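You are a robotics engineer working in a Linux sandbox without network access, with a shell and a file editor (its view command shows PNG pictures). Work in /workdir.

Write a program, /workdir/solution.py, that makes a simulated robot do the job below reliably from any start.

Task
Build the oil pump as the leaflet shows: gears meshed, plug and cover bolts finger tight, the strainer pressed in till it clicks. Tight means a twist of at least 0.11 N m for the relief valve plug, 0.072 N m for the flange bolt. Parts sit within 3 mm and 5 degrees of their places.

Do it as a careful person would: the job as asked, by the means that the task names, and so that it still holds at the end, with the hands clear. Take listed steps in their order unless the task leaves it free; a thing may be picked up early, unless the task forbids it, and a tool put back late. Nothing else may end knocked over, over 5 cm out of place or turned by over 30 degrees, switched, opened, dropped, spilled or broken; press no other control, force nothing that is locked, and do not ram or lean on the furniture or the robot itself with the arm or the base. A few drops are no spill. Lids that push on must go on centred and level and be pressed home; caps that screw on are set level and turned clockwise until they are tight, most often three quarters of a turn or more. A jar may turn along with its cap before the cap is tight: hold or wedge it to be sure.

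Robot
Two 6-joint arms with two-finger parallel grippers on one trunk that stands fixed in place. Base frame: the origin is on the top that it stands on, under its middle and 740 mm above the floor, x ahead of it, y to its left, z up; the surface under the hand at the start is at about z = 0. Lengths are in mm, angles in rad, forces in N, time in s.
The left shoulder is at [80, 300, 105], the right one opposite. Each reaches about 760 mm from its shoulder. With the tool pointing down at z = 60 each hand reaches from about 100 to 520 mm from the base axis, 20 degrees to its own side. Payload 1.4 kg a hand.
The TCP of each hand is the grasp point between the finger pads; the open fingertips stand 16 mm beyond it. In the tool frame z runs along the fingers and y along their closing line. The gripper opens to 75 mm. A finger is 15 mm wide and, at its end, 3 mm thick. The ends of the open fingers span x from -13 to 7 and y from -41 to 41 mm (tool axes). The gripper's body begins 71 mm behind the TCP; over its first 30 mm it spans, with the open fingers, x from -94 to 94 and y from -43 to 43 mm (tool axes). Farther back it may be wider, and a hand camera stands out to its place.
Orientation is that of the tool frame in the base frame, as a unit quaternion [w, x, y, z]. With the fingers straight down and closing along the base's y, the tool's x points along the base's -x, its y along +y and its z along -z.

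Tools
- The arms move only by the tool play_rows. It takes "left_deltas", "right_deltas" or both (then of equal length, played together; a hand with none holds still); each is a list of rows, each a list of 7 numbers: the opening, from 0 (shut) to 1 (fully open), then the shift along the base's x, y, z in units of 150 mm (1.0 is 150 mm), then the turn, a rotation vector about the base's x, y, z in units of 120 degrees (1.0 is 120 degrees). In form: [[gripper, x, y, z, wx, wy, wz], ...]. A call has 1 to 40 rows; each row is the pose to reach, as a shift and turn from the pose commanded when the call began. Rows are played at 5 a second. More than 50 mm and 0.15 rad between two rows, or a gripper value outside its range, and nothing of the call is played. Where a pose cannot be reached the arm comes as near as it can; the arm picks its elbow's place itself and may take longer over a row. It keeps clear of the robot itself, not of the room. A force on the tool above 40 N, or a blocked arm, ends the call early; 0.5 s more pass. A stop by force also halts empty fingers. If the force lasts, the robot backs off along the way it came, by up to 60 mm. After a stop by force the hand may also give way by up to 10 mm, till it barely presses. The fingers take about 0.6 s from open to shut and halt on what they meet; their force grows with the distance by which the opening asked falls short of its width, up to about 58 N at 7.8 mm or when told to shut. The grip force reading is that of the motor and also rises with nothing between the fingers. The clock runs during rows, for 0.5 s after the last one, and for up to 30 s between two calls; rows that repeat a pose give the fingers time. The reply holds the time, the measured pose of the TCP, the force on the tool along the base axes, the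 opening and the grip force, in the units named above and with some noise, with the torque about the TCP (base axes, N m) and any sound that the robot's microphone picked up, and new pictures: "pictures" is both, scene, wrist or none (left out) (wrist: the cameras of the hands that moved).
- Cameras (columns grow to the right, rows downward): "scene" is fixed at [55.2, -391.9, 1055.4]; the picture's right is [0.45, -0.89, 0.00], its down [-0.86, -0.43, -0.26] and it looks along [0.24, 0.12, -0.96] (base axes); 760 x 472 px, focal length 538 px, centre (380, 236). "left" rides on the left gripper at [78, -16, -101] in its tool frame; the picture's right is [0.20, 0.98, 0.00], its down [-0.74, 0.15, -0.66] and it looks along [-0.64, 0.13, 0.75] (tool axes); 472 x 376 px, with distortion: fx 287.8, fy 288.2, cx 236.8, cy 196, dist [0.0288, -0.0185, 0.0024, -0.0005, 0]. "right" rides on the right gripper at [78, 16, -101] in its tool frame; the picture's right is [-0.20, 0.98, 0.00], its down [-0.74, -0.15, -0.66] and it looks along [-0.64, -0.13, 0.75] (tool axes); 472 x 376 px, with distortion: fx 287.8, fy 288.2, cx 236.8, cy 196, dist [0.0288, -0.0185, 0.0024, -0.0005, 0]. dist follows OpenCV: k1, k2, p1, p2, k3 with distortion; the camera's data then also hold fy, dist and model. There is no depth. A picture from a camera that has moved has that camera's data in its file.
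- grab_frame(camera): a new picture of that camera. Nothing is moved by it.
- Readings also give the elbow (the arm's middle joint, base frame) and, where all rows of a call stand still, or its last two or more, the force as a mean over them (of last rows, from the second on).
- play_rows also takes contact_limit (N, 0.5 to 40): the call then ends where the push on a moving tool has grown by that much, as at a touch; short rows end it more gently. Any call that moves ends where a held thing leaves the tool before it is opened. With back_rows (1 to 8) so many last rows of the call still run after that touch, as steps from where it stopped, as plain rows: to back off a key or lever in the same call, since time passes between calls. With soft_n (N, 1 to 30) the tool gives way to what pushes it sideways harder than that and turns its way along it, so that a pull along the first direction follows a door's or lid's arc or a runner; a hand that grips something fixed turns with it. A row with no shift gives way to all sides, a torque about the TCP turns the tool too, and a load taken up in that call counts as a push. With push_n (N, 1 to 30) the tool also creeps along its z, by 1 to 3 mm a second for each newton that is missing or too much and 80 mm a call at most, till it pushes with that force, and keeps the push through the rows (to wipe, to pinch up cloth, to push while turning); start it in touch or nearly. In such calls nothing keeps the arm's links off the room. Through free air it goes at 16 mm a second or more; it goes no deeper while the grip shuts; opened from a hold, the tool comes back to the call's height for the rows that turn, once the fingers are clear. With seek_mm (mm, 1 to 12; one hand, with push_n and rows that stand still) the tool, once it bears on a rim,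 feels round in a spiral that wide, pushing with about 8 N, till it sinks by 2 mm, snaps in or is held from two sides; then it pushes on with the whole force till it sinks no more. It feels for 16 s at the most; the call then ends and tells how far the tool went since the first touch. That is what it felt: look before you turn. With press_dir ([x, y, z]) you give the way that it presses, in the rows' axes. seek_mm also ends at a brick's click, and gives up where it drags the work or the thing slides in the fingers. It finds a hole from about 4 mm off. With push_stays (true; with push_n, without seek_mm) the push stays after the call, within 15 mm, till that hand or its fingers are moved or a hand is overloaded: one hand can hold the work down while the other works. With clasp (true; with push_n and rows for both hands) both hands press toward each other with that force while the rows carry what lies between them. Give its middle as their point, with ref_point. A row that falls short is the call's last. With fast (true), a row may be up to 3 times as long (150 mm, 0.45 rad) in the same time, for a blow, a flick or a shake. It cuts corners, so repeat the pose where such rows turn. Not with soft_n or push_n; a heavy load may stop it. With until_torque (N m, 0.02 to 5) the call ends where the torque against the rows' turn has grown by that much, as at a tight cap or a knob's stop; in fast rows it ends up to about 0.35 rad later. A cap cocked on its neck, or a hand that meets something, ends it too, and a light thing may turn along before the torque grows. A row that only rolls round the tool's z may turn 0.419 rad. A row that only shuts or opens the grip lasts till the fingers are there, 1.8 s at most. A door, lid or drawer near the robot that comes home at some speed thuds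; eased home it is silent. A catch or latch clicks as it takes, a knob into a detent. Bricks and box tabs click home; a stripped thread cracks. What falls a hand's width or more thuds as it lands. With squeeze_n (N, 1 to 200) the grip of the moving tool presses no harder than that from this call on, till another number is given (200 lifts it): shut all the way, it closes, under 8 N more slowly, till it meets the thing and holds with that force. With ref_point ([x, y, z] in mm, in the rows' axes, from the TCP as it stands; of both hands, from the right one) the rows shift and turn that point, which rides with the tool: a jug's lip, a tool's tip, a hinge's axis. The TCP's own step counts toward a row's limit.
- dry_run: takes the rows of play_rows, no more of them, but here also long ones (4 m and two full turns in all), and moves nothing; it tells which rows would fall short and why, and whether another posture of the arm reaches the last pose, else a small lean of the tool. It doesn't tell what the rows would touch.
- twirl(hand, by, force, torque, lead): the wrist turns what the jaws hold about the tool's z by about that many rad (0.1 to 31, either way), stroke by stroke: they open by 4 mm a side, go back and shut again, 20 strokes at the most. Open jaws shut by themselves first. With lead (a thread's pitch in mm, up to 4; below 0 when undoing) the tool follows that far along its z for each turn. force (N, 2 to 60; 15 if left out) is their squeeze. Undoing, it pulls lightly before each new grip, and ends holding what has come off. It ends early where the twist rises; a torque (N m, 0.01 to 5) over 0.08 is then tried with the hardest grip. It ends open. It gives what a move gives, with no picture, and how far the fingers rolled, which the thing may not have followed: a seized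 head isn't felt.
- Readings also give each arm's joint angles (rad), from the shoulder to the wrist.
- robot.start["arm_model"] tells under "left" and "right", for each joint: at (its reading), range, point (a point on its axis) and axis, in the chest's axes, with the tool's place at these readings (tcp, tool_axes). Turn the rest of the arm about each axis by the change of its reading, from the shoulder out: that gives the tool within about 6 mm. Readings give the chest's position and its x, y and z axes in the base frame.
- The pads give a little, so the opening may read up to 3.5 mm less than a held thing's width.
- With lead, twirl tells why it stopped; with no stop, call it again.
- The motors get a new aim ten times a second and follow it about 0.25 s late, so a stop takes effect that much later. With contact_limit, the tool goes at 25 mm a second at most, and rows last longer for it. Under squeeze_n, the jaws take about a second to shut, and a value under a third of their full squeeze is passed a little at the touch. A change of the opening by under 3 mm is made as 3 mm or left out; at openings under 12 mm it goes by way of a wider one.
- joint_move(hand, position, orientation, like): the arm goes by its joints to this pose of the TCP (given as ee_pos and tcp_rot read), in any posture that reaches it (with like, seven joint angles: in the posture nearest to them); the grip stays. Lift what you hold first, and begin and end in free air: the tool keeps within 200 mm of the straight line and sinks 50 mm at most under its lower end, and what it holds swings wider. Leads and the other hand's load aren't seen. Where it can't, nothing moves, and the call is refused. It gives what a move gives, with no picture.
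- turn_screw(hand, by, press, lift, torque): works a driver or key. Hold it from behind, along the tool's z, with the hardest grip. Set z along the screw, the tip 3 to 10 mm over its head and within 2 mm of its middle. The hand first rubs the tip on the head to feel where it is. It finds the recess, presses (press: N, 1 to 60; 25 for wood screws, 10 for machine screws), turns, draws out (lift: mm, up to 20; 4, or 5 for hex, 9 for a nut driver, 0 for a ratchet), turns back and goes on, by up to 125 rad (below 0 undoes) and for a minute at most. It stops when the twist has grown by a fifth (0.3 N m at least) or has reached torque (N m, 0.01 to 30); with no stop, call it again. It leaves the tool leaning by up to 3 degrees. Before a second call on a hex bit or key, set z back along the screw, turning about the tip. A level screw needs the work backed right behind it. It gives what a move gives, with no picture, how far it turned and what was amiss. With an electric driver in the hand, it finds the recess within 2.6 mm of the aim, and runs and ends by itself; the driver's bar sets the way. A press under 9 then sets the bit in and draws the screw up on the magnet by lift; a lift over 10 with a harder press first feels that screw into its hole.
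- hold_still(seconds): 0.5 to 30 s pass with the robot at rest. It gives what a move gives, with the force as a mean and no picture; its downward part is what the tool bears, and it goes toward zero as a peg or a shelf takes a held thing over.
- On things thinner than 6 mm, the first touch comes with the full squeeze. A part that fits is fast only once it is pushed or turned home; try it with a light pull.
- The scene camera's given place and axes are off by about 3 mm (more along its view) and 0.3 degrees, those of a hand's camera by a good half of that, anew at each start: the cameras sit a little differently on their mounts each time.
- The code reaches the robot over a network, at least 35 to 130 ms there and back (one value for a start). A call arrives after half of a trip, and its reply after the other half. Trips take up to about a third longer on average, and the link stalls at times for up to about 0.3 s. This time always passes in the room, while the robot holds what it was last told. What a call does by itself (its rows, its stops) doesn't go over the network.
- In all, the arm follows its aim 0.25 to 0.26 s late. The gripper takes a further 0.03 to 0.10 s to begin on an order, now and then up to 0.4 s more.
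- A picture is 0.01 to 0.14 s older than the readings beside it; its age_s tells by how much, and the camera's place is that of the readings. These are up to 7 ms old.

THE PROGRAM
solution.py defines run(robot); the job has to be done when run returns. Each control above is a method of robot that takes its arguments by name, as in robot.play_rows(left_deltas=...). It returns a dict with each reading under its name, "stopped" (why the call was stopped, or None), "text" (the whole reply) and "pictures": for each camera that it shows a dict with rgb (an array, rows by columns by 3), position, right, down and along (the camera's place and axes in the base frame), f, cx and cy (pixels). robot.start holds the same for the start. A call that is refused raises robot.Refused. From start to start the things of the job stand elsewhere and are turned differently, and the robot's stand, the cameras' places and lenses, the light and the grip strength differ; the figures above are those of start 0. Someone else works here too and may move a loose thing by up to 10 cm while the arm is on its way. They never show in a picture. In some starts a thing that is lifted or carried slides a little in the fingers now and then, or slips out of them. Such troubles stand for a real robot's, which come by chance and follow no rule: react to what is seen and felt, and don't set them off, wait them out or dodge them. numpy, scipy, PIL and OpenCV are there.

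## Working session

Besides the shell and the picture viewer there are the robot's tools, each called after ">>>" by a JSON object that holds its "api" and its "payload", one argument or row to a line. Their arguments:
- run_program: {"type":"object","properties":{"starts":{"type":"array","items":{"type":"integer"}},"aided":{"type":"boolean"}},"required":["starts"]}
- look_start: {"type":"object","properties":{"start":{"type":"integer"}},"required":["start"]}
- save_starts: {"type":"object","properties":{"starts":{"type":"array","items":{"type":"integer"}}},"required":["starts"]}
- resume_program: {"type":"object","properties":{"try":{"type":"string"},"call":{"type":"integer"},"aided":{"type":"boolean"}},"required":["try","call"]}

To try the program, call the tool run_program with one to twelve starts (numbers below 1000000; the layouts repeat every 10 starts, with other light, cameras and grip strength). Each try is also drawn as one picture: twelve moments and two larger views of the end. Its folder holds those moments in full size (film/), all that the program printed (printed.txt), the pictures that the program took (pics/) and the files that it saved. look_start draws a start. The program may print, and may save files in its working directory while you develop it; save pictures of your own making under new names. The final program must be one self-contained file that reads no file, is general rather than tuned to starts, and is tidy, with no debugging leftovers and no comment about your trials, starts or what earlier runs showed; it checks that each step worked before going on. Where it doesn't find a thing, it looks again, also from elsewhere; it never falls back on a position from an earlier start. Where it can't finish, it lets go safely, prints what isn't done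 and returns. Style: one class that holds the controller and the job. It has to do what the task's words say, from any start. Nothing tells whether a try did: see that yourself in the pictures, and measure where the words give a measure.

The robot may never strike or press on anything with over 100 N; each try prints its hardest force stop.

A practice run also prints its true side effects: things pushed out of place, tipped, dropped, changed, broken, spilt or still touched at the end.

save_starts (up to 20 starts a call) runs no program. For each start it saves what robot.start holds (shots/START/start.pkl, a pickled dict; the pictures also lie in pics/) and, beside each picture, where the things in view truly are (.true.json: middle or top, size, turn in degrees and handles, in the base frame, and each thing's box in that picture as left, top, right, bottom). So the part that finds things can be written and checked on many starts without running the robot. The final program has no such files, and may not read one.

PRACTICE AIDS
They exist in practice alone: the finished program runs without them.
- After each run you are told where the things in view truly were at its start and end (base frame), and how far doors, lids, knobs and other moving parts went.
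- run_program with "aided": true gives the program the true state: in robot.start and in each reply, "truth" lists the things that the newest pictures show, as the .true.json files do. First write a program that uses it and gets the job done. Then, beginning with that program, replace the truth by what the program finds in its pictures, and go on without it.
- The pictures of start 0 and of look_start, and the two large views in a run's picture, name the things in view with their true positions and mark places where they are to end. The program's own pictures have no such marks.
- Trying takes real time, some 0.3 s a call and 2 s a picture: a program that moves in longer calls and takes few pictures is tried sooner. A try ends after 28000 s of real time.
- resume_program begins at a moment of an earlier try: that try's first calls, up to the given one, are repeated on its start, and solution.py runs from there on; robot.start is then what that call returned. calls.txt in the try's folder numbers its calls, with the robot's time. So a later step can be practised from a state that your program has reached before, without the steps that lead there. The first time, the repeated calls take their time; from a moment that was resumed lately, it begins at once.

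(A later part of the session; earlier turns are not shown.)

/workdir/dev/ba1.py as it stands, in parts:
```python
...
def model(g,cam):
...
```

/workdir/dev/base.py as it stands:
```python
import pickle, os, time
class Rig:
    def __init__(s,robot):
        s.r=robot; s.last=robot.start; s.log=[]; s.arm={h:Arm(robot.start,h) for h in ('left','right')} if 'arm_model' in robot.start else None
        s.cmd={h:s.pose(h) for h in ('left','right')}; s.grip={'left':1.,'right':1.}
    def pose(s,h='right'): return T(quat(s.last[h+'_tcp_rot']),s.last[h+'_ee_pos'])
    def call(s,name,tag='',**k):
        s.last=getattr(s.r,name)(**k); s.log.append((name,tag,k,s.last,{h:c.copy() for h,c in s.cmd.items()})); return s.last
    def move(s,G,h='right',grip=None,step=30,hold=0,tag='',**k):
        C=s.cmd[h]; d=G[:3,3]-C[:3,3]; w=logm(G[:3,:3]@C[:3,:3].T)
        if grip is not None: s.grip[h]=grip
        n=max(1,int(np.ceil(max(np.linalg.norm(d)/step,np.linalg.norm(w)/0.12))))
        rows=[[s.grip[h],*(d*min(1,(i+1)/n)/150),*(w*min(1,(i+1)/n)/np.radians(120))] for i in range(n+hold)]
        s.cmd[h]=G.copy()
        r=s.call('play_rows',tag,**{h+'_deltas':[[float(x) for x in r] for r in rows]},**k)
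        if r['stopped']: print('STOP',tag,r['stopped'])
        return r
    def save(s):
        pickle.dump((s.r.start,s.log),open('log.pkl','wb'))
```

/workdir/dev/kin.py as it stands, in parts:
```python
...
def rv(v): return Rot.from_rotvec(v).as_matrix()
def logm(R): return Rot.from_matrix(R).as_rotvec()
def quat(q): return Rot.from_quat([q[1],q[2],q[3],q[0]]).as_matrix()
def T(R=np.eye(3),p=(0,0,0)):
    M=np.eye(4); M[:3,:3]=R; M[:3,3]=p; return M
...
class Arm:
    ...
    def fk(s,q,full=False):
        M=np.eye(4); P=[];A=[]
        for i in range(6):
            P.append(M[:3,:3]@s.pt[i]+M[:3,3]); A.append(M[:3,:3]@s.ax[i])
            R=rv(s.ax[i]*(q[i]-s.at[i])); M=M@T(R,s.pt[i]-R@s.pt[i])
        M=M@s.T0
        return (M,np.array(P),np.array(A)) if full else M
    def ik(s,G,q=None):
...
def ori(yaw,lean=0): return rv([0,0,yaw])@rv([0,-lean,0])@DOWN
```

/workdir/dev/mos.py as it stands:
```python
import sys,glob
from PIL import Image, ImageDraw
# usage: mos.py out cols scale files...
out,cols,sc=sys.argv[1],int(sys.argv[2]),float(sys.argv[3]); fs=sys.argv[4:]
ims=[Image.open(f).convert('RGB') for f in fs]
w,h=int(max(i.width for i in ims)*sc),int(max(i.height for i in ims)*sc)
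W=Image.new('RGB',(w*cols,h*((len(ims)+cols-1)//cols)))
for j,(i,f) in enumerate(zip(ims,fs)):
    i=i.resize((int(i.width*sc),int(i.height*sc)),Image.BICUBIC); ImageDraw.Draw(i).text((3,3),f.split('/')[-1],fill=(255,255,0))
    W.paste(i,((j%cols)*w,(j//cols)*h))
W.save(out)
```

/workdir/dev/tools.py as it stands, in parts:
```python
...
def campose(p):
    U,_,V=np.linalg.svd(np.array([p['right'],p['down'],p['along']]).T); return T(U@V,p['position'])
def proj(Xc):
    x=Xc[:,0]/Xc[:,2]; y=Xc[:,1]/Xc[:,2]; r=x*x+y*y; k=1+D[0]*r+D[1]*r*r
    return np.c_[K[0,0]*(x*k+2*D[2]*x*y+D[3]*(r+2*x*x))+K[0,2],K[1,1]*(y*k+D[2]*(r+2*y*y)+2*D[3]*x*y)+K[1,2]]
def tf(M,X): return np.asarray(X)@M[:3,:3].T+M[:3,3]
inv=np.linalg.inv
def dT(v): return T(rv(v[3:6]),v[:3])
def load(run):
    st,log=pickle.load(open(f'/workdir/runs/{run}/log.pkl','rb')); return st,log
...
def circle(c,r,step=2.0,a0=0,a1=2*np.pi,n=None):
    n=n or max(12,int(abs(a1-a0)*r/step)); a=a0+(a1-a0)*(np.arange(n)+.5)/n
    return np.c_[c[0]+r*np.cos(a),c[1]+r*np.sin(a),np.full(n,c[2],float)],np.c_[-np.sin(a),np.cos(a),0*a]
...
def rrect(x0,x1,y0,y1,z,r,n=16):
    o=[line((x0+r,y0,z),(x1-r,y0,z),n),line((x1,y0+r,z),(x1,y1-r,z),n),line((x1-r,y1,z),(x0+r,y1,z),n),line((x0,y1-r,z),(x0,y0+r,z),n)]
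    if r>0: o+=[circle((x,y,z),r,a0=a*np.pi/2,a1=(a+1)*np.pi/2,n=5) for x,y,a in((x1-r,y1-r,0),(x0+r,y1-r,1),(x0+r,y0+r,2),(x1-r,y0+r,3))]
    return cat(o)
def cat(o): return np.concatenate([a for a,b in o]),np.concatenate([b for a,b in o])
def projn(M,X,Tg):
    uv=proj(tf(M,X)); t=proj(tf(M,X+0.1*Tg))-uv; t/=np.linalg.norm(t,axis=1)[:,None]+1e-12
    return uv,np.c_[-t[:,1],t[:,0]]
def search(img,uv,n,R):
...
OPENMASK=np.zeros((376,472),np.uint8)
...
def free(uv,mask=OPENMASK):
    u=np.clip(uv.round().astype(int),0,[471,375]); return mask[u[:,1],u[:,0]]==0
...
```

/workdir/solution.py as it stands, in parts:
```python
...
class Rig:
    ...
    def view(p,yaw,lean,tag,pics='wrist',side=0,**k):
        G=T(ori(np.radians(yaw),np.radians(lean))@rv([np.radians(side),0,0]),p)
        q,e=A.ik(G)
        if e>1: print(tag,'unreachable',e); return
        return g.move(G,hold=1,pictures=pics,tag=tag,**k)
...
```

>>> {"api": "run_program", "payload": {
  "starts": [0],
  "aided": true
}}

```text
start 0: the program ran to its end; ended at 58 s after 28 calls; force stops 0; side effects: none; picture: runs/005_start0/film.png
truly, at the start (base frame, mm): idler spindle middle [186.0, -94.0, 30.0], turned -53.0 degrees; drive gear middle [153.0, -50.0, 33.0], turned -53.0 degrees; idler gear middle [225.0, 8.0, 13.0], turned -65.0 degrees; relief plunger middle [216.0, -134.0, 25.0], turned -53.0 degrees; relief spring middle [170.0, -169.0, 25.0], turned -53.0 degrees; pump cover middle [601.0, -254.0, 13.0], turned -34.0 degrees; dowel middle [107.0, -85.0, 24.0], turned -53.0 degrees; dowel middle [137.0, -125.0, 24.0], turned -53.0 degrees; relief valve plug middle [411.0, -375.0, 27.0], turned -14.0 degrees; oil strainer middle [493.0, -398.0, 44.0], turned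 -14.0 degrees; flange bolt middle [387.0, -428.0, 25.0], turned -14.0 degrees; flange bolt middle [426.0, -438.0, 25.0], turned 3.0 degrees; flange bolt middle [465.0, -448.0, 25.0], turned 20.0 degrees; flange bolt middle [504.0, -457.0, 25.0], turned 37.0 degrees; bolt block middle [453.0, -411.0, 11.0], turned -14.0 degrees; pump leaflet middle [499.0, 80.0, 133.0], turned -47.0 degrees
truly, at the end (base frame, mm): idler spindle middle [186.0, -94.0, 30.0], turned -53.0 degrees; drive gear middle [153.0, -50.0, 33.0], turned -53.0 degrees; idler gear middle [225.0, 8.0, 13.0], turned -65.0 degrees; relief plunger middle [216.0, -134.0, 25.0], turned -53.0 degrees; relief spring middle [170.0, -169.0, 25.0], turned -53.0 degrees; pump cover middle [601.0, -254.0, 13.0], turned -34.0 degrees; dowel middle [107.0, -85.0, 24.0], turned -53.0 degrees; dowel middle [137.0, -125.0, 24.0], turned -53.0 degrees; relief valve plug middle [411.0, -375.0, 27.0], turned -14.0 degrees; oil strainer middle [493.0, -398.0, 44.0], turned -14.0 degrees; flange bolt middle [387.0, -428.0, 25.0], turned -14.0 degrees; flange bolt middle [426.0, -438.0, 25.0], turned 3.0 degrees; flange bolt middle [465.0, -448.0, 25.0], turned 20.0 degrees; flange bolt middle [504.0, -457.0, 25.0], turned 37.0 degrees; bolt block middle [453.0, -411.0, 11.0], turned -14.0 degrees; pump leaflet middle [499.0, 80.0, 133.0], turned -47.0 degrees
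```

```bash
cd /workdir/dev; python3 -c "
from tools import *
np.set_printoptions(suppress=True,linewidth=200)
st,log=load('004_start0'); a=Arm(st,'right'); e0=0
for n,tag,k,r,c in log[:39]:
    M=T(quat(r['right_tcp_rot']),r['right_ee_pos']); e=M[:3,3]-c['right'][:3,3]
    print(tag,np.round(e,1),np.round(np.degrees(logm(M[:3,:3]@c['right'][:3,:3].T)),1),np.array(r['right_joint angles'])[J],[l for l in r['text'].split('\n') if not l.startswith(('left','right_','time','chest','right joints'))])
" | cut -c1-330 | head -24
```

```text
up [ 0.3  0.3 -2.1] [0.5 0.1 0.1] [0.024 0.377 1.244 1.524 1.564 0.023] []
r0 [-1.2  2.8 -0.1] [0.5 0.2 1.2] [0.702 0.031 1.658 1.223 2.012 1.276] []
r1 [-0.2  5.  -0.5] [ 1.2  0.3 -0.3] [ 1.031 -0.319  1.827  1.384  2.129  1.018] []
r2 [3.3 2.1 0.6] [ 0.3 -0.7 -0.8] [ 0.515  0.344  1.408  1.258  1.649 -0.414] []
r3 [ 1.4  0.2 -1.8] [ 0.1 -0.1  0.7] [0.419 0.325 1.215 1.417 1.634 1.141] []
r4 [-1.3 -3.2 -2. ] [-0.3  0.8 -0.9] [ 0.527 -0.354  2.079  0.853  1.693 -0.182] []
r5 [ 1.7 -0.2 -0.8] [ 0.2 -0.6 -0.6] [ 0.513  0.087  1.595  1.223  1.592 -0.625] []
r6 [-1.3 -2.8  0.1] [-0.7  0.4 -1. ] [ 0.194  0.15   1.728  0.991  1.031 -1.346] []
r7 [ 1.5  3.6 -0.9] [ 1.  -0.1  0.5] [ 0.588  0.243  1.306  1.435  1.751 -1.23 ] []
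r8 [-3.4 -0.8 -1.9] [-0.3  1.   0.8] [ 0.665 -0.031  1.925  0.773  1.873  0.236] []
r9 [ 2.2  0.1 -1.5] [-0.3 -0.3  0.6] [ 0.538 -0.077  1.913  0.84   1.878  0.864] []
r10 [ 2.   0.6 -0.8] [-0.  -0.6 -0.9] [ 0.511  0.098  1.477  1.335  1.587 -0.091] []
r11 [0.  1.8 0.1] [0.6 0.3 0.6] [0.806 0.087 1.573 1.295 2.037 0.733] []
r12 [ 3.6 -1.4  0.1] [-0.3 -0.6 -1.1] [ 0.267  0.098  1.47   1.36   1.34  -0.229] []
r13 [0.8 1.6 0.2] [ 0.8 -0.4  0.5] [0.29  0.449 1.279 1.477 1.623 1.475] []
r14 [-1.4 -1.3 -1.2] [-0.5  0.4 -1.1] [ 0.541 -0.255  2.112  0.707  1.529 -0.361] []
r15 [2.6 1.8 1.7] [ 0.5 -0.5  0.8] [ 0.414 -0.499  2.206  0.812  1.716  0.443] []
r16 [ 1.9  0.  -0.8] [ 0.1 -0.4 -0.9] [ 0.246 -0.103  1.653  1.23   1.407 -1.004] []
r17 [ 0.9  1.9 -0.5] [ 1.  -0.5  0.5] [ 0.553  0.396  1.353  1.333  1.651 -0.942] []
r18 [-2.   0.8 -0.6] [-0.1  0.7  0.9] [ 0.302 -0.187  1.864  1.187  1.585  0.874] []
r19 [-2.  -0.6 -0.1] [-0.1  0.6 -0.8] [ 0.262 -0.129  2.012  0.728  1.358 -0.337] []
r20 [ 0.2  3.3 -0.6] [ 0.4 -0.   0.9] [ 0.686 -0.075  1.803  1.134  2.039  0.641] []
r21 [ 1.6 -0.2 -0.1] [ 0.3 -0.8 -0.9] [ 0.518  0.246  1.52   1.173  1.623 -0.234] []
r22 [ 0.9  2.9 -1. ] [ 0.5 -0.1 -0.6] [ 0.648  0.126  1.559  1.267  1.656 -0.351] []
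```

```bash
cd /workdir; python3 dev/mos.py v/a.png 4 0.95 $(ls runs/005_start0/pics/*right.png | sed -n 4,23p)
```

```text
(no output)
```

View /workdir/v/a.png

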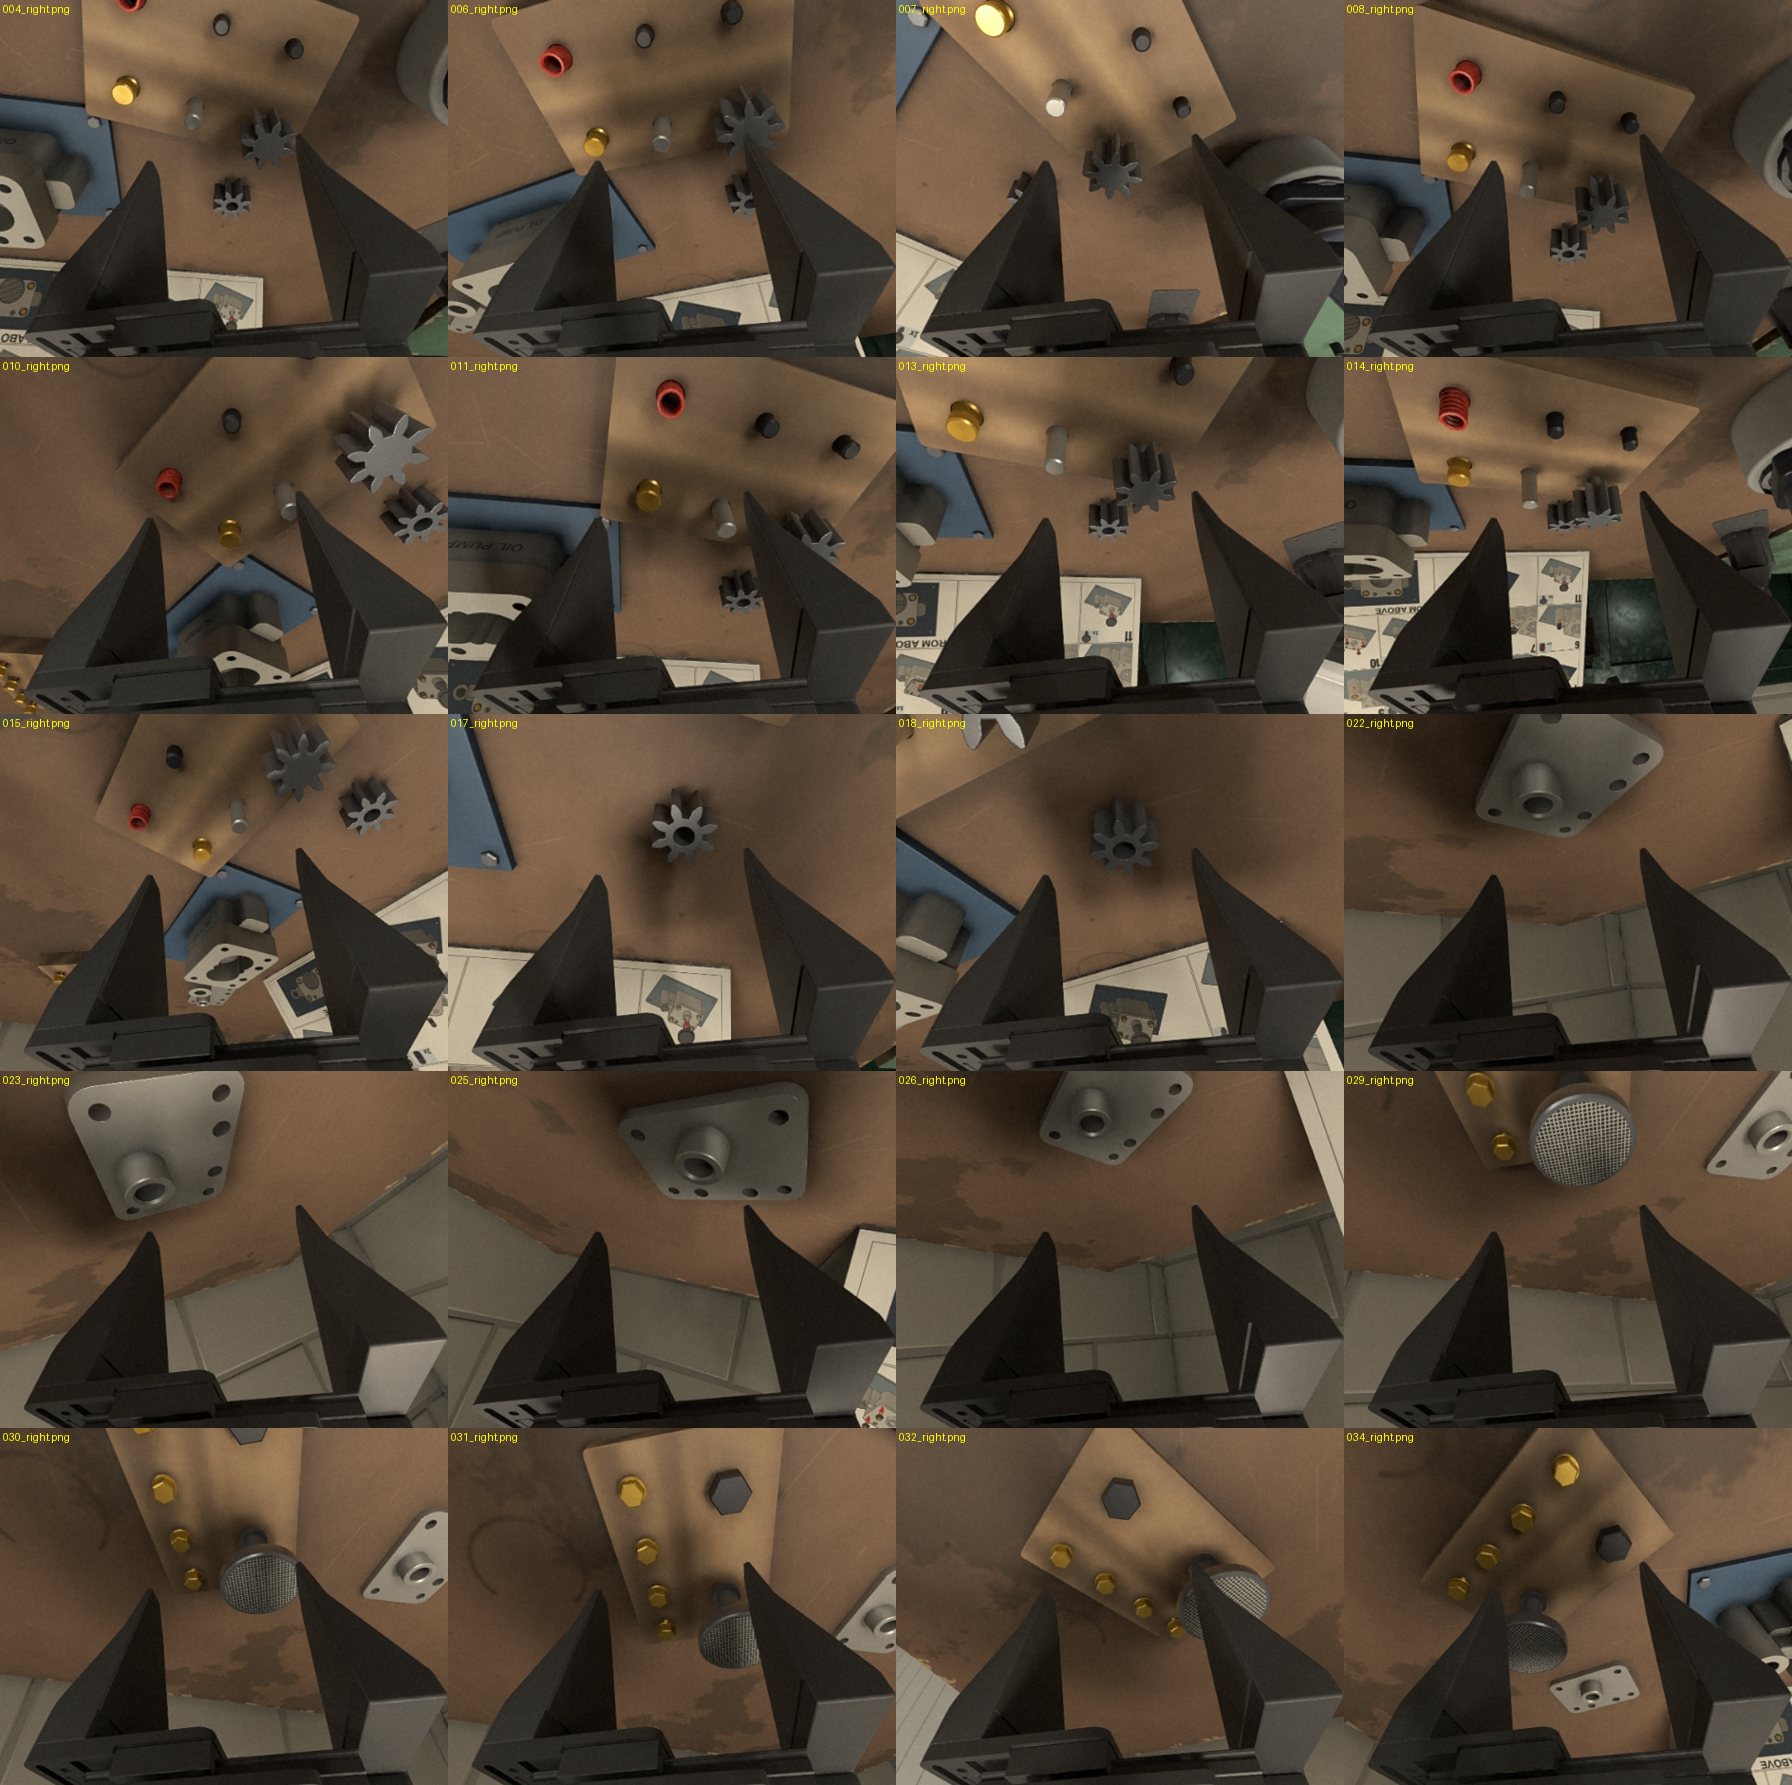

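```bash
cd /workdir/dev; cat > pm.py <<'EOF'
from tools import *
def pump(cam):
    H=70.; o=[rrect(-52,52,-40,40,H,12.3)]
    o+=[circle((sx*40,sy*28,H),4.21,n=16) for sx in(1,-1) for sy in(1,-1)]
    o+=[circle((k,31,H),5.1,n=16) for k in(18,-18)]
    o+=[circle((16.17,0,H),20.43,a0=-1.9,a1=1.9,n=30),circle((-16.17,0,H),20.43,a0=np.pi-1.9,a1=np.pi+1.9,n=30)]
    o+=[circle((82,0,69.6),15.85,n=30),circle((82,0,69.6),8.3,n=24)]
    o+=[rrect(-94.1,124.5,-64.5,64.5,5.9,0,24)]
    X,Tg=cat(o); vis=np.ones(len(X),bool)
    for z in np.arange(10,H+1,5):
        P=X+(cam-X)*((z-X[:,2])/(cam[2]-X[:,2]))[:,None]; low=X[:,2]<10
        vis&=~(low&(((abs(P[:,0])<55)&(abs(P[:,1])<43))|((P[:,0]>-72)&(P[:,0]<99)&(abs(P[:,1])<18))))
    return X,Tg,vis
def track(rgb,M,model=pump,its=(14,10,7,4,2.5,1.5),mask=OPENMASK):
    from scipy.optimize import least_squares
    img=rgb.astype(np.float32)
    for R in its:
        X,Tg,vis=model(inv(M)[:3,3]); uv,nn=projn(M,X,Tg)
        off,st=search(img,uv,nn,R); ok=vis&(st>5)&free(uv,mask); p=(uv+off[:,None]*nn)[ok]; w=np.minimum(st[ok]/25,1)**.5
        s=least_squares(lambda x:np.r_[w*((proj(tf(M@dT(x),X[ok]))-p)*nn[ok]).sum(1),x[:3]/20,x[3:]*10*R/4],np.zeros(6),loss='cauchy',f_scale=R/5,x_scale='jac')
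        M=M@dT(s.x)
    return M,ok.sum(),np.median(abs(s.fun))
EOF
cat > em0.py <<'EOF'
from pm import *
import sys
np.set_printoptions(suppress=True,linewidth=200,precision=2)
run=sys.argv[1]; st,log=load(run); a=Arm(st,'right')
W=T(rv([0,0,-0.8618]),[369.8,-150.8,0]); out=[]; E=np.eye(4)
for n,tag,k,r,c in log:
    M=T(quat(r['right_tcp_rot']),r['right_ee_pos']); e=M[:3,3]-c['right'][:3,3]
    if tag in ('r23','r24','r25','r26','r27','r28','r29','r30','r31','r32','r33','r34','r35') and run.endswith('t0'): print(tag,e,np.array(r['right_joint angles'])[J],[l for l in r['text'].split('\n') if not l.startswith(('left','right_','time','chest','right joints'))])
    if r.get('pictures') and tag[0] in 'rsa':
        p=r['pictures']['right']; C=campose(p)
        Mx,cnt,med=track(p['rgb'],inv(C@E)@W); Ct=W@inv(Mx); d=inv(C)@Ct
        if med<0.13 and cnt>150:
            out.append((tag,C,Ct,r)); E=dT(np.mean([np.r_[(inv(o[1])@o[2])[:3,3],logm((inv(o[1])@o[2])[:3,:3])] for o in out],0))
        else: print('bad',tag,cnt,med)
pickle.dump((st,out),open(run+'.pkl','wb')); print(len(out),E[:3,3],np.degrees(logm(E[:3,:3])))
EOF
python3 em0.py 004_start0;  python3 em0.py 004_start20
```

```text
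bad r2 96 0.3498861868959475
bad r4 313 0.13093279807921568
bad r6 101 0.40657815479262893
r23 [ 0.65 -1.66 -0.36] [-0.01  0.16  1.38  1.5   1.22 -0.69] []
bad r23 337 0.13209748794315782
r24 [-2.12  1.1   0.42] [ 0.48 -0.07  1.93  0.85  1.84  0.33] []
r25 [ 3.71 -1.14  0.63] [0.46 0.33 1.43 1.16 1.61 0.36] []
r26 [-1.87 -1.78 -1.31] [ 0.27  0.01  1.83  0.9   1.31 -0.75] []
r27 [ 1.81 -1.34  0.05] [ 0.14  0.17  1.56  1.21  1.09 -1.6 ] []
bad r27 283 0.13506744711546942
r28 [ 1.77  0.99 -1.08] [ 0.24 -0.24  1.78  1.21  1.5  -0.12] []
r29 [-1.08 -3.3  -0.12] [ 0.43  0.17  1.65  1.11  1.4  -1.11] []
bad r29 139 0.41621069164120866
r30 [ 1.93  0.91 -1.93] [ 0.52 -0.16  1.76  1.21  1.58 -0.83] []
r31 [ 0.9  -1.4   0.39] [0.38 0.25 1.31 1.5  1.64 1.05] []
r32 [-4.24  0.18 -1.41] [ 0.53 -0.11  1.88  1.14  1.88  1.27] []
r33 [ 1.99 -1.32  0.18] [0.26 0.08 1.59 1.42 1.52 1.26] []
r34 [-2.08 -9.33 -3.35] [0.47 0.3  1.34 1.52 1.61 0.14] ['right hand out of reach, approached as far as the arm can: row 12 (row 12: joint 4 at its end (1 is at the shoulder); short by 3.0 mm and 0.052 rad)']
r35 [ -4.67 -11.17  -4.39] [ 0.54 -0.33  1.96  1.07  1.72  2.04] []
bad r1 336 0.13872746654500395
bad r4 316 0.13653798826115793
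bad r6 101 0.32549101042857936
bad r7 304 0.13501436721493576
bad r12 326 0.13575997921345695
bad r15 164 0.42639325690261576
bad r16 306 0.1359624725518369
bad r18 150 0.4082991559472687
bad r23 335 0.14656924758398504
bad r27 280 0.15840369571683743
bad r28 334 0.14439962266971523
bad r32 114 0.3018284983153613Traceback (most recent call last):
  File "/workdir/dev/em0.py", line 7, in <module>
    M=T(quat(r['right_tcp_rot']),r['right_ee_pos']); e=M[:3,3]-c['right'][:3,3]
             ~^^^^^^^^^^^^^^^^^
KeyError: 'right_tcp_rot'
Traceback (most recent call last):
  File "/workdir/dev/em0.py", line 7, in <module>
    M=T(quat(r['right_tcp_rot']),r['right_ee_pos']); e=M[:3,3]-c['right'][:3,3]
             ~^^^^^^^^^^^^^^^^^
KeyError: 'right_tcp_rot'
```

```bash
cd /workdir/dev; sed -i "s/^for n,tag,k,r,c in log:/for n,tag,k,r,c in log:\n    if n=='grab_frame': r=dict(last,pictures=r['pictures'])\n    last=r/; /if tag in ('r23'/d; s/med<0.13/med<0.17/; /else: print('bad'/d" em0.py; python3 em0.py 004_start0;  python3 em0.py 004_start20
cat > em1.py <<'EOF'
from pm import *
import sys
from scipy.optimize import least_squares
np.set_printoptions(suppress=True,linewidth=200,precision=2)
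for run in ('004_start0','004_start20'):
    st,out=pickle.load(open(run+'.pkl','rb')); a=Arm(st,'right')
    _,log=load(run); qc={}
    for n,tag,k,r,c in log:
        if n!='grab_frame' and tag[0]=='r': qc[tag]=a.ik(c['right'],np.array(r['right_joint angles'])[J])[0]
    out=[o for o in out if o[0][0]=='r' and int(o[0][1:])<34]
    Q=np.array([np.array(o[3]['right_joint angles'])[J] for o in out])
    Ms=[T(quat(o[3]['right_tcp_rot']),o[3]['right_ee_pos']) for o in out]
    X=[inv(M)@o[1] for M,o in zip(Ms,out)]
    print('cam in tool',np.mean([x[:3,3] for x in X],0),np.std([x[:3,3] for x in X],0), np.mean([x[:3,:3] for x in X],0).T.round(4).tolist())
    print('fk-vs-read',np.std([(inv(a.fk(q))@M)[:3,3] for q,M in zip(Q,Ms)],0))
    S=np.array([np.sign(qc[o[0]]-q) for o,q in zip(out,Q)])
    def grav(q):
        M,P,A=a.fk(q,True); ms=[(1.4,(P[1]+P[2])/2,1),(1.0,(P[2]+P[3])/2,2),(.45,P[3],2),(.4,P[4],3),(.35,P[5],4),(.9,M[:3,3]-120*M[:3,2],5)]
        return np.array([sum(A[i]@np.cross(p-P[i],[0,0,-9.81e-3*m]) for m,p,l in ms if l>=i) for i in range(6)])
    G=np.array([grav(q) for q in Q])
    def fit(use):
        def res(x):
            r=[]
            for i,(q,o) in enumerate(zip(Q,out)):
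                dq=x[12:18]*use[0]+x[18:24]*G[i]*use[1]+x[24:30]*S[i]*use[2]+x[30:36]*(q-Q.mean(0))*use[3]
                C=dT(x[:6])@a.fk(q+dq)@inv(a.fk(q))@o[1]@dT(x[6:12]); d=inv(C)@o[2]; tt=dT(np.r_[0,0,130,0,0,0]); d=inv(tt)@d@tt
                r+=list(d[:3,3])+list(np.degrees(logm(d[:3,:3]))*2)
            return np.r_[r,x[6:9]/5,x[9:12]*50,x[12:]*2,x[2]/3,x[3:5]*300]
        s=least_squares(res,np.zeros(36),x_scale='jac'); R=s.fun[:6*len(Q)].reshape(-1,6)
        print(use,R.std(0)/[1,1,1,2,2,2]); x=s.x
        print('   W',x[:3],np.degrees(x[3:6]),'cam',x[6:9],np.degrees(x[9:12]),'\n   off',np.degrees(x[12:18]),'flex',np.degrees(x[18:24]),'lash',np.degrees(x[24:30]),'scale',x[30:36]*100)
    for use in ((0,0,0,0),(1,0,0,0),(1,1,0,0),(1,1,1,0),(1,1,1,1)): fit(use)
EOF
python3 em1.py
```

```text
37 [ 1.67 -2.35 -0.52] [ 0.13 -0.02 -0.43]
37 [ 0.33 -0.28  3.85] [ 0.22  0.09 -0.72]
cam in tool [  78.01   16.32 -101.49] [0.26 0.38 0.18] [[-0.202, 0.9794, -0.0008], [-0.7388, -0.1529, -0.6563], [-0.6429, -0.132, 0.7545]]
fk-vs-read [0.2  0.23 0.26]
(0, 0, 0, 0) [0.96 1.37 0.75 0.63 0.34 0.36]
   W [16.11 29.93 -3.67] [ 0.44  0.08 -3.95] cam [-9.31  1.57 -5.31] [ 0.14  2.99 -2.87] 
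   off [0. 0. 0. 0. 0. 0.] flex [0. 0. 0. 0. 0. 0.] lash [0. 0. 0. 0. 0. 0.] scale [0. 0. 0. 0. 0. 0.]
(1, 0, 0, 0) [0.64 0.48 0.59 0.22 0.34 0.2 ]
   W [38.57 30.48 -3.88] [-0.2  -0.13 -7.84] cam [ 0.21  0.55 -5.7 ] [-0.05  0.07 -0.09] 
   off [ 3.18 -0.43  1.08 -0.68 -1.54 -4.5 ] flex [0. 0. 0. 0. 0. 0.] lash [0. 0. 0. 0. 0. 0.] scale [0. 0. 0. 0. 0. 0.]
(1, 1, 0, 0) [0.63 0.5  0.56 0.2  0.33 0.18]
   W [41.96 30.69 -3.17] [-0.19 -0.18 -8.48] cam [ 0.18 -0.47 -5.1 ] [ 0.01  0.05 -0.1 ] 
   off [ 3.8  -0.47  1.28 -0.74 -1.56 -4.55] flex [ 0.    0.01 -0.05  0.4   0.28  1.97] lash [0. 0. 0. 0. 0. 0.] scale [0. 0. 0. 0. 0. 0.]
(1, 1, 1, 0) [0.54 0.44 0.55 0.16 0.18 0.14]
   W [53.04 30.52 -3.83] [ -0.19  -0.22 -10.47] cam [ 0.27 -0.84 -4.68] [-0.05  0.07 -0.1 ] 
   off [ 5.88 -0.51  1.23 -0.41 -1.56 -4.41] flex [-0.    0.02 -0.07  0.37  0.12  1.19] lash [-0.01 -0.05 -0.03 -0.1  -0.16 -0.25] scale [0. 0. 0. 0. 0. 0.]
(1, 1, 1, 1) [0.55 0.44 0.52 0.17 0.17 0.11]
   W [34.58 29.81 -1.9 ] [-0.21 -0.2  -6.92] cam [ 0.3  -0.45 -5.05] [ 0.01  0.06 -0.1 ] 
   off [ 2.33 -3.69  5.19 -1.21 -1.55 -4.41] flex [ 0.    0.45 -0.55  0.86  0.2   0.31] lash [-0.01 -0.04 -0.03 -0.11 -0.14 -0.22] scale [ 0.17 -6.74  0.28  0.66  0.04 -0.23]
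cam in tool [  78.01   16.48 -101.62] [0.37 0.5  0.25] [[-0.2036, 0.979, 0.0008], [-0.739, -0.1532, -0.6561], [-0.6422, -0.1342, 0.7547]]
fk-vs-read [0.41 0.27 0.28]
(0, 0, 0, 0) [0.98 1.37 0.71 0.6  0.27 0.29]
   W [16.09 29.76 -2.84] [ 0.46  0.04 -3.94] cam [-9.95  2.73 -0.46] [ 0.21  3.08 -3.15] 
   off [0. 0. 0. 0. 0. 0.] flex [0. 0. 0. 0. 0. 0.] lash [0. 0. 0. 0. 0. 0.] scale [0. 0. 0. 0. 0. 0.]
(1, 0, 0, 0) [0.59 0.47 0.44 0.15 0.2  0.14]
   W [45.74 30.83 -3.97] [-0.19 -0.17 -9.12] cam [ 0.01  1.74 -1.04] [ 0.05 -0.07 -0.09] 
   off [ 4.45 -0.46  0.91 -0.47 -1.55 -4.87] flex [0. 0. 0. 0. 0. 0.] lash [0. 0. 0. 0. 0. 0.] scale [0. 0. 0. 0. 0. 0.]
(1, 1, 0, 0) [0.57 0.48 0.43 0.14 0.2  0.13]
   W [47.86 31.07 -3.39] [-0.18 -0.2  -9.48] cam [-0.01  1.11 -0.73] [ 0.11 -0.09 -0.09] 
   off [ 4.79 -0.57  1.32 -0.56 -1.56 -4.92] flex [-0.    0.01 -0.06  0.28  0.27  0.95] lash [0. 0. 0. 0. 0. 0.] scale [0. 0. 0. 0. 0. 0.]
(1, 1, 1, 0) [0.57 0.46 0.39 0.13 0.15 0.13]
   W [49.37 31.11 -3.47] [-0.16 -0.2  -9.73] cam [-0.01  1.09 -0.71] [ 0.1  -0.08 -0.1 ] 
   off [ 5.06 -0.61  1.76 -0.52 -1.55 -4.88] flex [-0.    0.01 -0.12  0.31  0.24  0.65] lash [-0.   -0.06 -0.02 -0.03 -0.05 -0.13] scale [0. 0. 0. 0. 0. 0.]
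(1, 1, 1, 1) [0.57 0.41 0.39 0.12 0.16 0.11]
   W [33.73 30.53 -1.76] [-0.19 -0.18 -6.63] cam [-0.02  1.88 -1.51] [ 0.21 -0.1  -0.11] 
   off [ 1.96 -4.61  5.97 -1.47 -1.56 -4.88] flex [ 0.    0.54 -0.61  0.88  0.42  0.12] lash [-0.01 -0.05 -0.01 -0.04 -0.04 -0.11] scale [ 0.3  -8.36 -0.1   0.6   0.47 -0.14]
```

```bash
cd /workdir
cat > dev/e4.py <<'EOF'
def run(robot):
    g=Rig(robot); rng=np.random.default_rng(1); A=g.arm['right']; np.set_printoptions(suppress=True,linewidth=200,precision=1)
    st={'q':np.array(robot.start['right_joint angles'])[J]}; st['q']=A.ik(g.pose(),st['q'])[0]
    def play(qs,grip=1.,tag='',**k):
        C=A.fk(st['q']); rows=[]
        for q in qs:
            M=A.fk(q); rows.append([grip,*map(float,(M[:3,3]-C[:3,3])/150),*map(float,logm(M[:3,:3]@C[:3,:3].T)/np.radians(120))])
        st['q']=np.array(qs[-1]); g.cmd['right']=A.fk(st['q'])
        r=g.call('play_rows',tag,right_deltas=rows,**k)
        if r['stopped']: print('STOP',r['stopped'])
        return r
    def path(q,step=.07):
        n=int(np.ceil(abs(q-st['q']).max()/step))+1; return [st['q']+(q-st['q'])*(1-np.cos(np.pi*(i+1)/n))/2 for i in range(n)]
    def err():
        M=g.pose(); C=A.fk(st['q']); return np.r_[M[:3,3]-C[:3,3],1000*(np.array(g.last['right_joint angles'])[J]-st['q'])]
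    try:
        q0=A.ik(T(ori(.3),[380,-190,125]))[0]; play(path(q0))
        a=np.array([8,-16,16,-24,16,16])/1000
        for name,amp,rep,n in (('none',0,1,1),('fast1',1,1,10),('fast2',2,1,12),('slow1',1,2,8),('slow1.5',1.5,2,12)):
            E=[]; t0=time.time()
            for i in range(6):
                play(path(q0+rng.choice([-1,1],6)*.04))
                d=[q0+a*amp*(-1)**j*(1-j/n) for j in range(n) for _ in range(rep)]+[q0]
                play(path(q0)+d,tag=name); E.append(err())
            print(name,'mean',np.mean(E,0),'std',np.std(E,0),time.time()-t0)
        # slow one-way ramps for each sign
        for s in (1,-1,1,-1):
            play(path(q0-s*.04*np.sign(a))); play([q0-s*.04*np.sign(a)*(1-(i+1)/15) for i in range(15)]); print('ramp',s,err(),g.last['right_force'],g.last['right_wrist_torque'])
            g.call('hold_still',seconds=2); print('  later',err())
        # press shut fingers on the bench
        play(path(A.ik(T(ori(0),[330,-300,100]))[0]),0.)
        play(path(A.ik(T(ori(0),[330,-300,30]))[0]),0.)
        for z in (25,20,16,12,8,4,0,-4,-8,-12,-4,4,12,20,40):
            r=play(path(A.ik(T(ori(0),[330,-300,z]))[0]),0.); print(z,err(),r['right_force'],r['right_wrist_torque'])
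    finally: g.save()
EOF
cat dev/kin.py dev/base.py dev/e4.py > solution.py
```

```text
(no output)
```

>>> {"api": "run_program", "payload": {
  "starts": [0],
  "aided": true
}}

```text
start 0: the program ran to its end; ended at 189 s after 90 calls; force stops 1, the hardest at 44 N; side effects: none; picture: runs/006_start0/film.png
truly, at the start (base frame, mm): idler spindle middle [186.0, -94.0, 30.0], turned -53.0 degrees; drive gear middle [153.0, -50.0, 33.0], turned -53.0 degrees; idler gear middle [225.0, 8.0, 13.0], turned -65.0 degrees; relief plunger middle [216.0, -134.0, 25.0], turned -53.0 degrees; relief spring middle [170.0, -169.0, 25.0], turned -53.0 degrees; pump cover middle [601.0, -254.0, 13.0], turned -34.0 degrees; dowel middle [107.0, -85.0, 24.0], turned -53.0 degrees; dowel middle [137.0, -125.0, 24.0], turned -53.0 degrees; relief valve plug middle [411.0, -375.0, 27.0], turned -14.0 degrees; oil strainer middle [493.0, -398.0, 44.0], turned -14.0 degrees; flange bolt middle [387.0, -428.0, 25.0], turned -14.0 degrees; flange bolt middle [426.0, -438.0, 25.0], turned 3.0 degrees; flange bolt middle [465.0, -448.0, 25.0], turned 20.0 degrees; flange bolt middle [504.0, -457.0, 25.0], turned 37.0 degrees; bolt block middle [453.0, -411.0, 11.0], turned -14.0 degrees; pump leaflet middle [499.0, 80.0, 133.0], turned -47.0 degrees
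truly, at the end (base frame, mm): idler spindle middle [186.0, -94.0, 30.0], turned -53.0 degrees; drive gear middle [153.0, -50.0, 33.0], turned -53.0 degrees; idler gear middle [225.0, 8.0, 13.0], turned -65.0 degrees; relief plunger middle [216.0, -134.0, 25.0], turned -53.0 degrees; relief spring middle [170.0, -169.0, 25.0], turned -53.0 degrees; pump cover middle [601.0, -254.0, 13.0], turned -34.0 degrees; dowel middle [107.0, -85.0, 24.0], turned -53.0 degrees; dowel middle [137.0, -125.0, 24.0], turned -53.0 degrees; relief valve plug middle [411.0, -375.0, 27.0], turned -14.0 degrees; oil strainer middle [493.0, -398.0, 44.0], turned -14.0 degrees; flange bolt middle [387.0, -428.0, 25.0], turned -14.0 degrees; flange bolt middle [426.0, -438.0, 25.0], turned 3.0 degrees; flange bolt middle [465.0, -448.0, 25.0], turned 20.0 degrees; flange bolt middle [504.0, -457.0, 25.0], turned 37.0 degrees; bolt block middle [453.0, -411.0, 11.0], turned -14.0 degrees; pump leaflet middle [499.0, 80.0, 133.0], turned -47.0 degrees
8  1.5] std [0.4 0.6 0.4 1.4 1.8 3.  1.  0.9 1.1] 26.912181854248047
slow1 mean [-0.1  0.2 -0.1 -0.7  1.  -1.8  1.9 -1.8  0.3] std [0.5 0.3 0.9 0.9 2.1 3.8 0.9 1.2 0.7] 31.95288372039795
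slow1.5 mean [ 0.2  0.1 -0.5 -1.2  2.  -1.6  0.7 -1.2  0.6] std [0.3 0.5 0.6 1.7 1.  2.4 1.5 0.9 0.9] 38.540668964385986
ramp 1 [-1.5  0.3 -1.2 -2.1  9.  -7.6 12.  -8.8 -5. ] [-1.0, -1.1, -1.8] [0.01, 0.06, 0.05]
  later [-1.3  0.3 -1.  -2.1  9.  -7.6 12.  -8.8 -4. ]
ramp -1 [  1.2   1.1   0.2   3.9  -6.    4.4 -12.    9.2   9. ] [-6.1, -2.4, -3.7] [-0.07, -0.08, -0.07]
  later [  1.3   1.1   0.3   3.9  -6.    4.4 -12.    9.2   9. ]
ramp 1 [-2.   0.2 -1.3 -2.1  1.   4.4  3.  -8.8 -4. ] [6.7, 0.9, 2.1] [0.04, 0.04, 0.06]
  later [-1.8  0.2 -1.3 -2.1  1.   4.4  2.  -8.8 -4. ]
ramp -1 [ 1.2 -0.1 -0.3 -0.1 -1.   1.4 -7.   7.2  5. ] [-5.0, 0.2, -1.8] [-0.03, -0.08, -0.05]
  later [ 1.1 -0.3 -0.2 -0.1 -1.  -0.6 -5.   7.2  5. ]
25 [-0.9 -1.5  1.3 -3.7 -3.4 -2.5  7.4  5.2  4.3] [-0.2, 1.3, 2.6] [-0.1, 0.05, -0.02]
20 [-1.  -0.7  1.6 -0.7 -4.9 -0.5  7.9  5.2  4.3] [-0.3, 0.0, 2.8] [-0.06, 0.05, -0.04]
16 [-1.5 -1.2  1.6 -2.7 -6.2  0.1  7.6  5.2  4.3] [-0.8, 0.5, 1.9] [-0.05, 0.04, -0.06]
12 [-1.8 -0.8  3.  -2.7 -7.8 -4.  15.2  5.2  4.3] [1.0, -0.6, 7.6] [0.0, 0.1, -0.09]
8 [ -2.1  -0.9   6.2  -2.7 -12.5 -10.8  30.8   5.2   4.3] [0.6, 0.9, 19.1] [-0.04, -0.07, -0.01]
4 [ -4.2  -1.    8.8  -2.7 -19.5 -12.5  42.5   5.2   4.3] [2.0, 0.4, 25.7] [-0.05, 0.03, 0.0]
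0 [ -5.   -1.2  10.7  -2.7 -19.7 -18.9  56.1   5.2   2.3] [5.4, 0.2, 29.9] [-0.02, 0.07, -0.07]
-4 [ -5.6  -1.5  13.4  -3.7 -27.1 -22.1  66.7   5.2   2.3] [6.8, 1.9, 37.3] [-0.08, 0.11, -0.04]
STOP stopped in row 2 (right hand): the force on the tool passed its limit at 44 N (the readings are from after the stop); the commanded pose is now the measured one
-8 [ -2.6  -0.4  22.2  -2.7 -46.8 -39.1  87.3   3.2   4.3] [0.3, 1.0, 16.0] [-0.09, 0.01, -0.01]
-12 [ -3.5  -0.8  25.3  -2.7 -53.7 -44.8 105.    3.2   4.3] [1.1, 0.7, 22.8] [-0.07, -0.04, -0.02]
-4 [ -2.6  -0.6  18.9  -2.7 -39.1 -34.1  77.7   3.2   4.3] [-1.5, 0.8, 7.6] [-0.06, -0.06, -0.04]
4 [ -4.8  -0.6  15.6  -2.7 -28.5 -29.5  74.5   3.2   4.3] [0.3, 1.0, -3.1] [0.02, -0.02, -0.02]
12 [ -4.3  -0.6  15.6  -2.7 -23.8 -35.   76.2   3.2   4.3] [0.6, -0.5, -2.9] [-0.01, -0.06, 0.02]
20 [ -4.5  -0.6  14.9  -2.7 -22.9 -33.5  73.9   3.2   4.3] [0.2, -0.9, -2.8] [-0.01, -0.05, -0.02]
40 [ -3.9  -0.3  15.1  -0.7 -18.  -39.4  72.8   3.2   4.3] [-0.3, -0.7, -2.5] [0.01, -0.04, 0.0]
```

```bash
cd /workdir; head -5 runs/006_start0/printed.txt; cd dev; python3 -c "
from tools import *
np.set_printoptions(suppress=True,linewidth=200,precision=2)
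st,log=load('006_start0'); a=Arm(st,'right')
# regress torque reading on joint error
E=[];Tq=[]
for n,tag,k,r,c in log[:-8]:
    q=np.array(r['right_joint angles'])[J]; qc=a.ik(c['right'],q)[0]; M,P,A=a.fk(q,True)
    Jm=np.r_[np.cross(A,M[:3,3]-P).T/1000,A.T]; E.append(qc-q); Tq.append(-Jm.T@np.r_[r['right_force'],r['right_wrist_torque']])
E=np.array(E);Tq=np.array(Tq)
for j in range(6):
    p=np.polyfit(E[:-7,j],Tq[:-7,j],1); print(j,p,np.corrcoef(E[:-7,j],Tq[:-7,j])[0,1],np.abs(Tq[:-7,j]).max(),'press',1000*E[-5:,j],Tq[-5:,j])
"
```

```text
none mean [ 0.7 -0.2 -0.5 -1.6  4.2 -4.6  2.2 -0.5 -3. ] std [1.5 1.4 1.3 1.8 3.2 2.8 6.  7.2 6.4] 13.506289720535278
fast1 mean [ 0.4  0.5 -0.3 -1.4  1.9 -2.4 -0.3 -3.   3.5] std [0.5 0.5 0.6 0.9 1.1 4.1 2.6 2.8 1.1] 24.313066720962524
fast2 mean [ 0.2  0.  -0.4 -0.4  0.4 -0.4 -1.   0.8  1.5] std [0.4 0.6 0.4 1.4 1.8 3.  1.  0.9 1.1] 26.912181854248047
slow1 mean [-0.1  0.2 -0.1 -0.7  1.  -1.8  1.9 -1.8  0.3] std [0.5 0.3 0.9 0.9 2.1 3.8 0.9 1.2 0.7] 31.95288372039795
slow1.5 mean [ 0.2  0.1 -0.5 -1.2  2.  -1.6  0.7 -1.2  0.6] std [0.3 0.5 0.6 1.7 1.  2.4 1.5 0.9 0.9] 38.540668964385986
0 [13.54 -0.03] 0.11787076673319608 0.614073564773737 press [2.71 2.7  2.7  2.7  2.7 ] [-0.07  0.25 -0.23 -0.11  0.01]
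1 [-16.6   -0.13] -0.1431548062420054 0.9992859919330905 press [ 6.21  7.77 12.52 19.5  19.71] [0.36 1.88 4.85 6.48 7.77]
2 [78.43 -0.25] 0.24641648964718768 2.309749655760934 press [-0.08  3.96 10.84 12.49 18.92] [0.04 1.65 3.77 5.32 7.16]
3 [-12.49  -0.06] -0.10039691705686812 1.749537641317888 press [ -7.61 -15.19 -30.82 -42.46 -56.09] [-0.32 -0.2  -0.66 -0.75 -0.22]
4 [4. 0.] 0.30453377573116586 0.31439007992458184 press [-5.17 -5.17 -5.17 -5.17 -5.17] [ 0.03 -0.1   0.1  -0.   -0.01]
5 [ 4.95 -0.  ] 0.7195613310830812 0.13052702339714797 press [-4.31 -4.33 -4.33 -4.33 -2.33] [-0.08 -0.06 -0.05 -0.01 -0.07]
```

```bash
cd /workdir/dev
python3 -c "
from tools import *
st,log=load('004_start20'); L={l[1]:l[3] for l in log}
ims=[]
for t in ('f1.0','f0.35','f0.12','f0.0'):
    im=L[t]['pictures']['right']['rgb']; im=(255*(im/255.)**.6).astype(np.uint8)
    im=cv2.resize(im[110:],None,fx=2,fy=2,interpolation=cv2.INTER_CUBIC); ims.append(im)
save('../v/a.png',np.vstack([np.hstack(ims[:2]),np.hstack(ims[2:])]))
"
```

```text
(no output)
```

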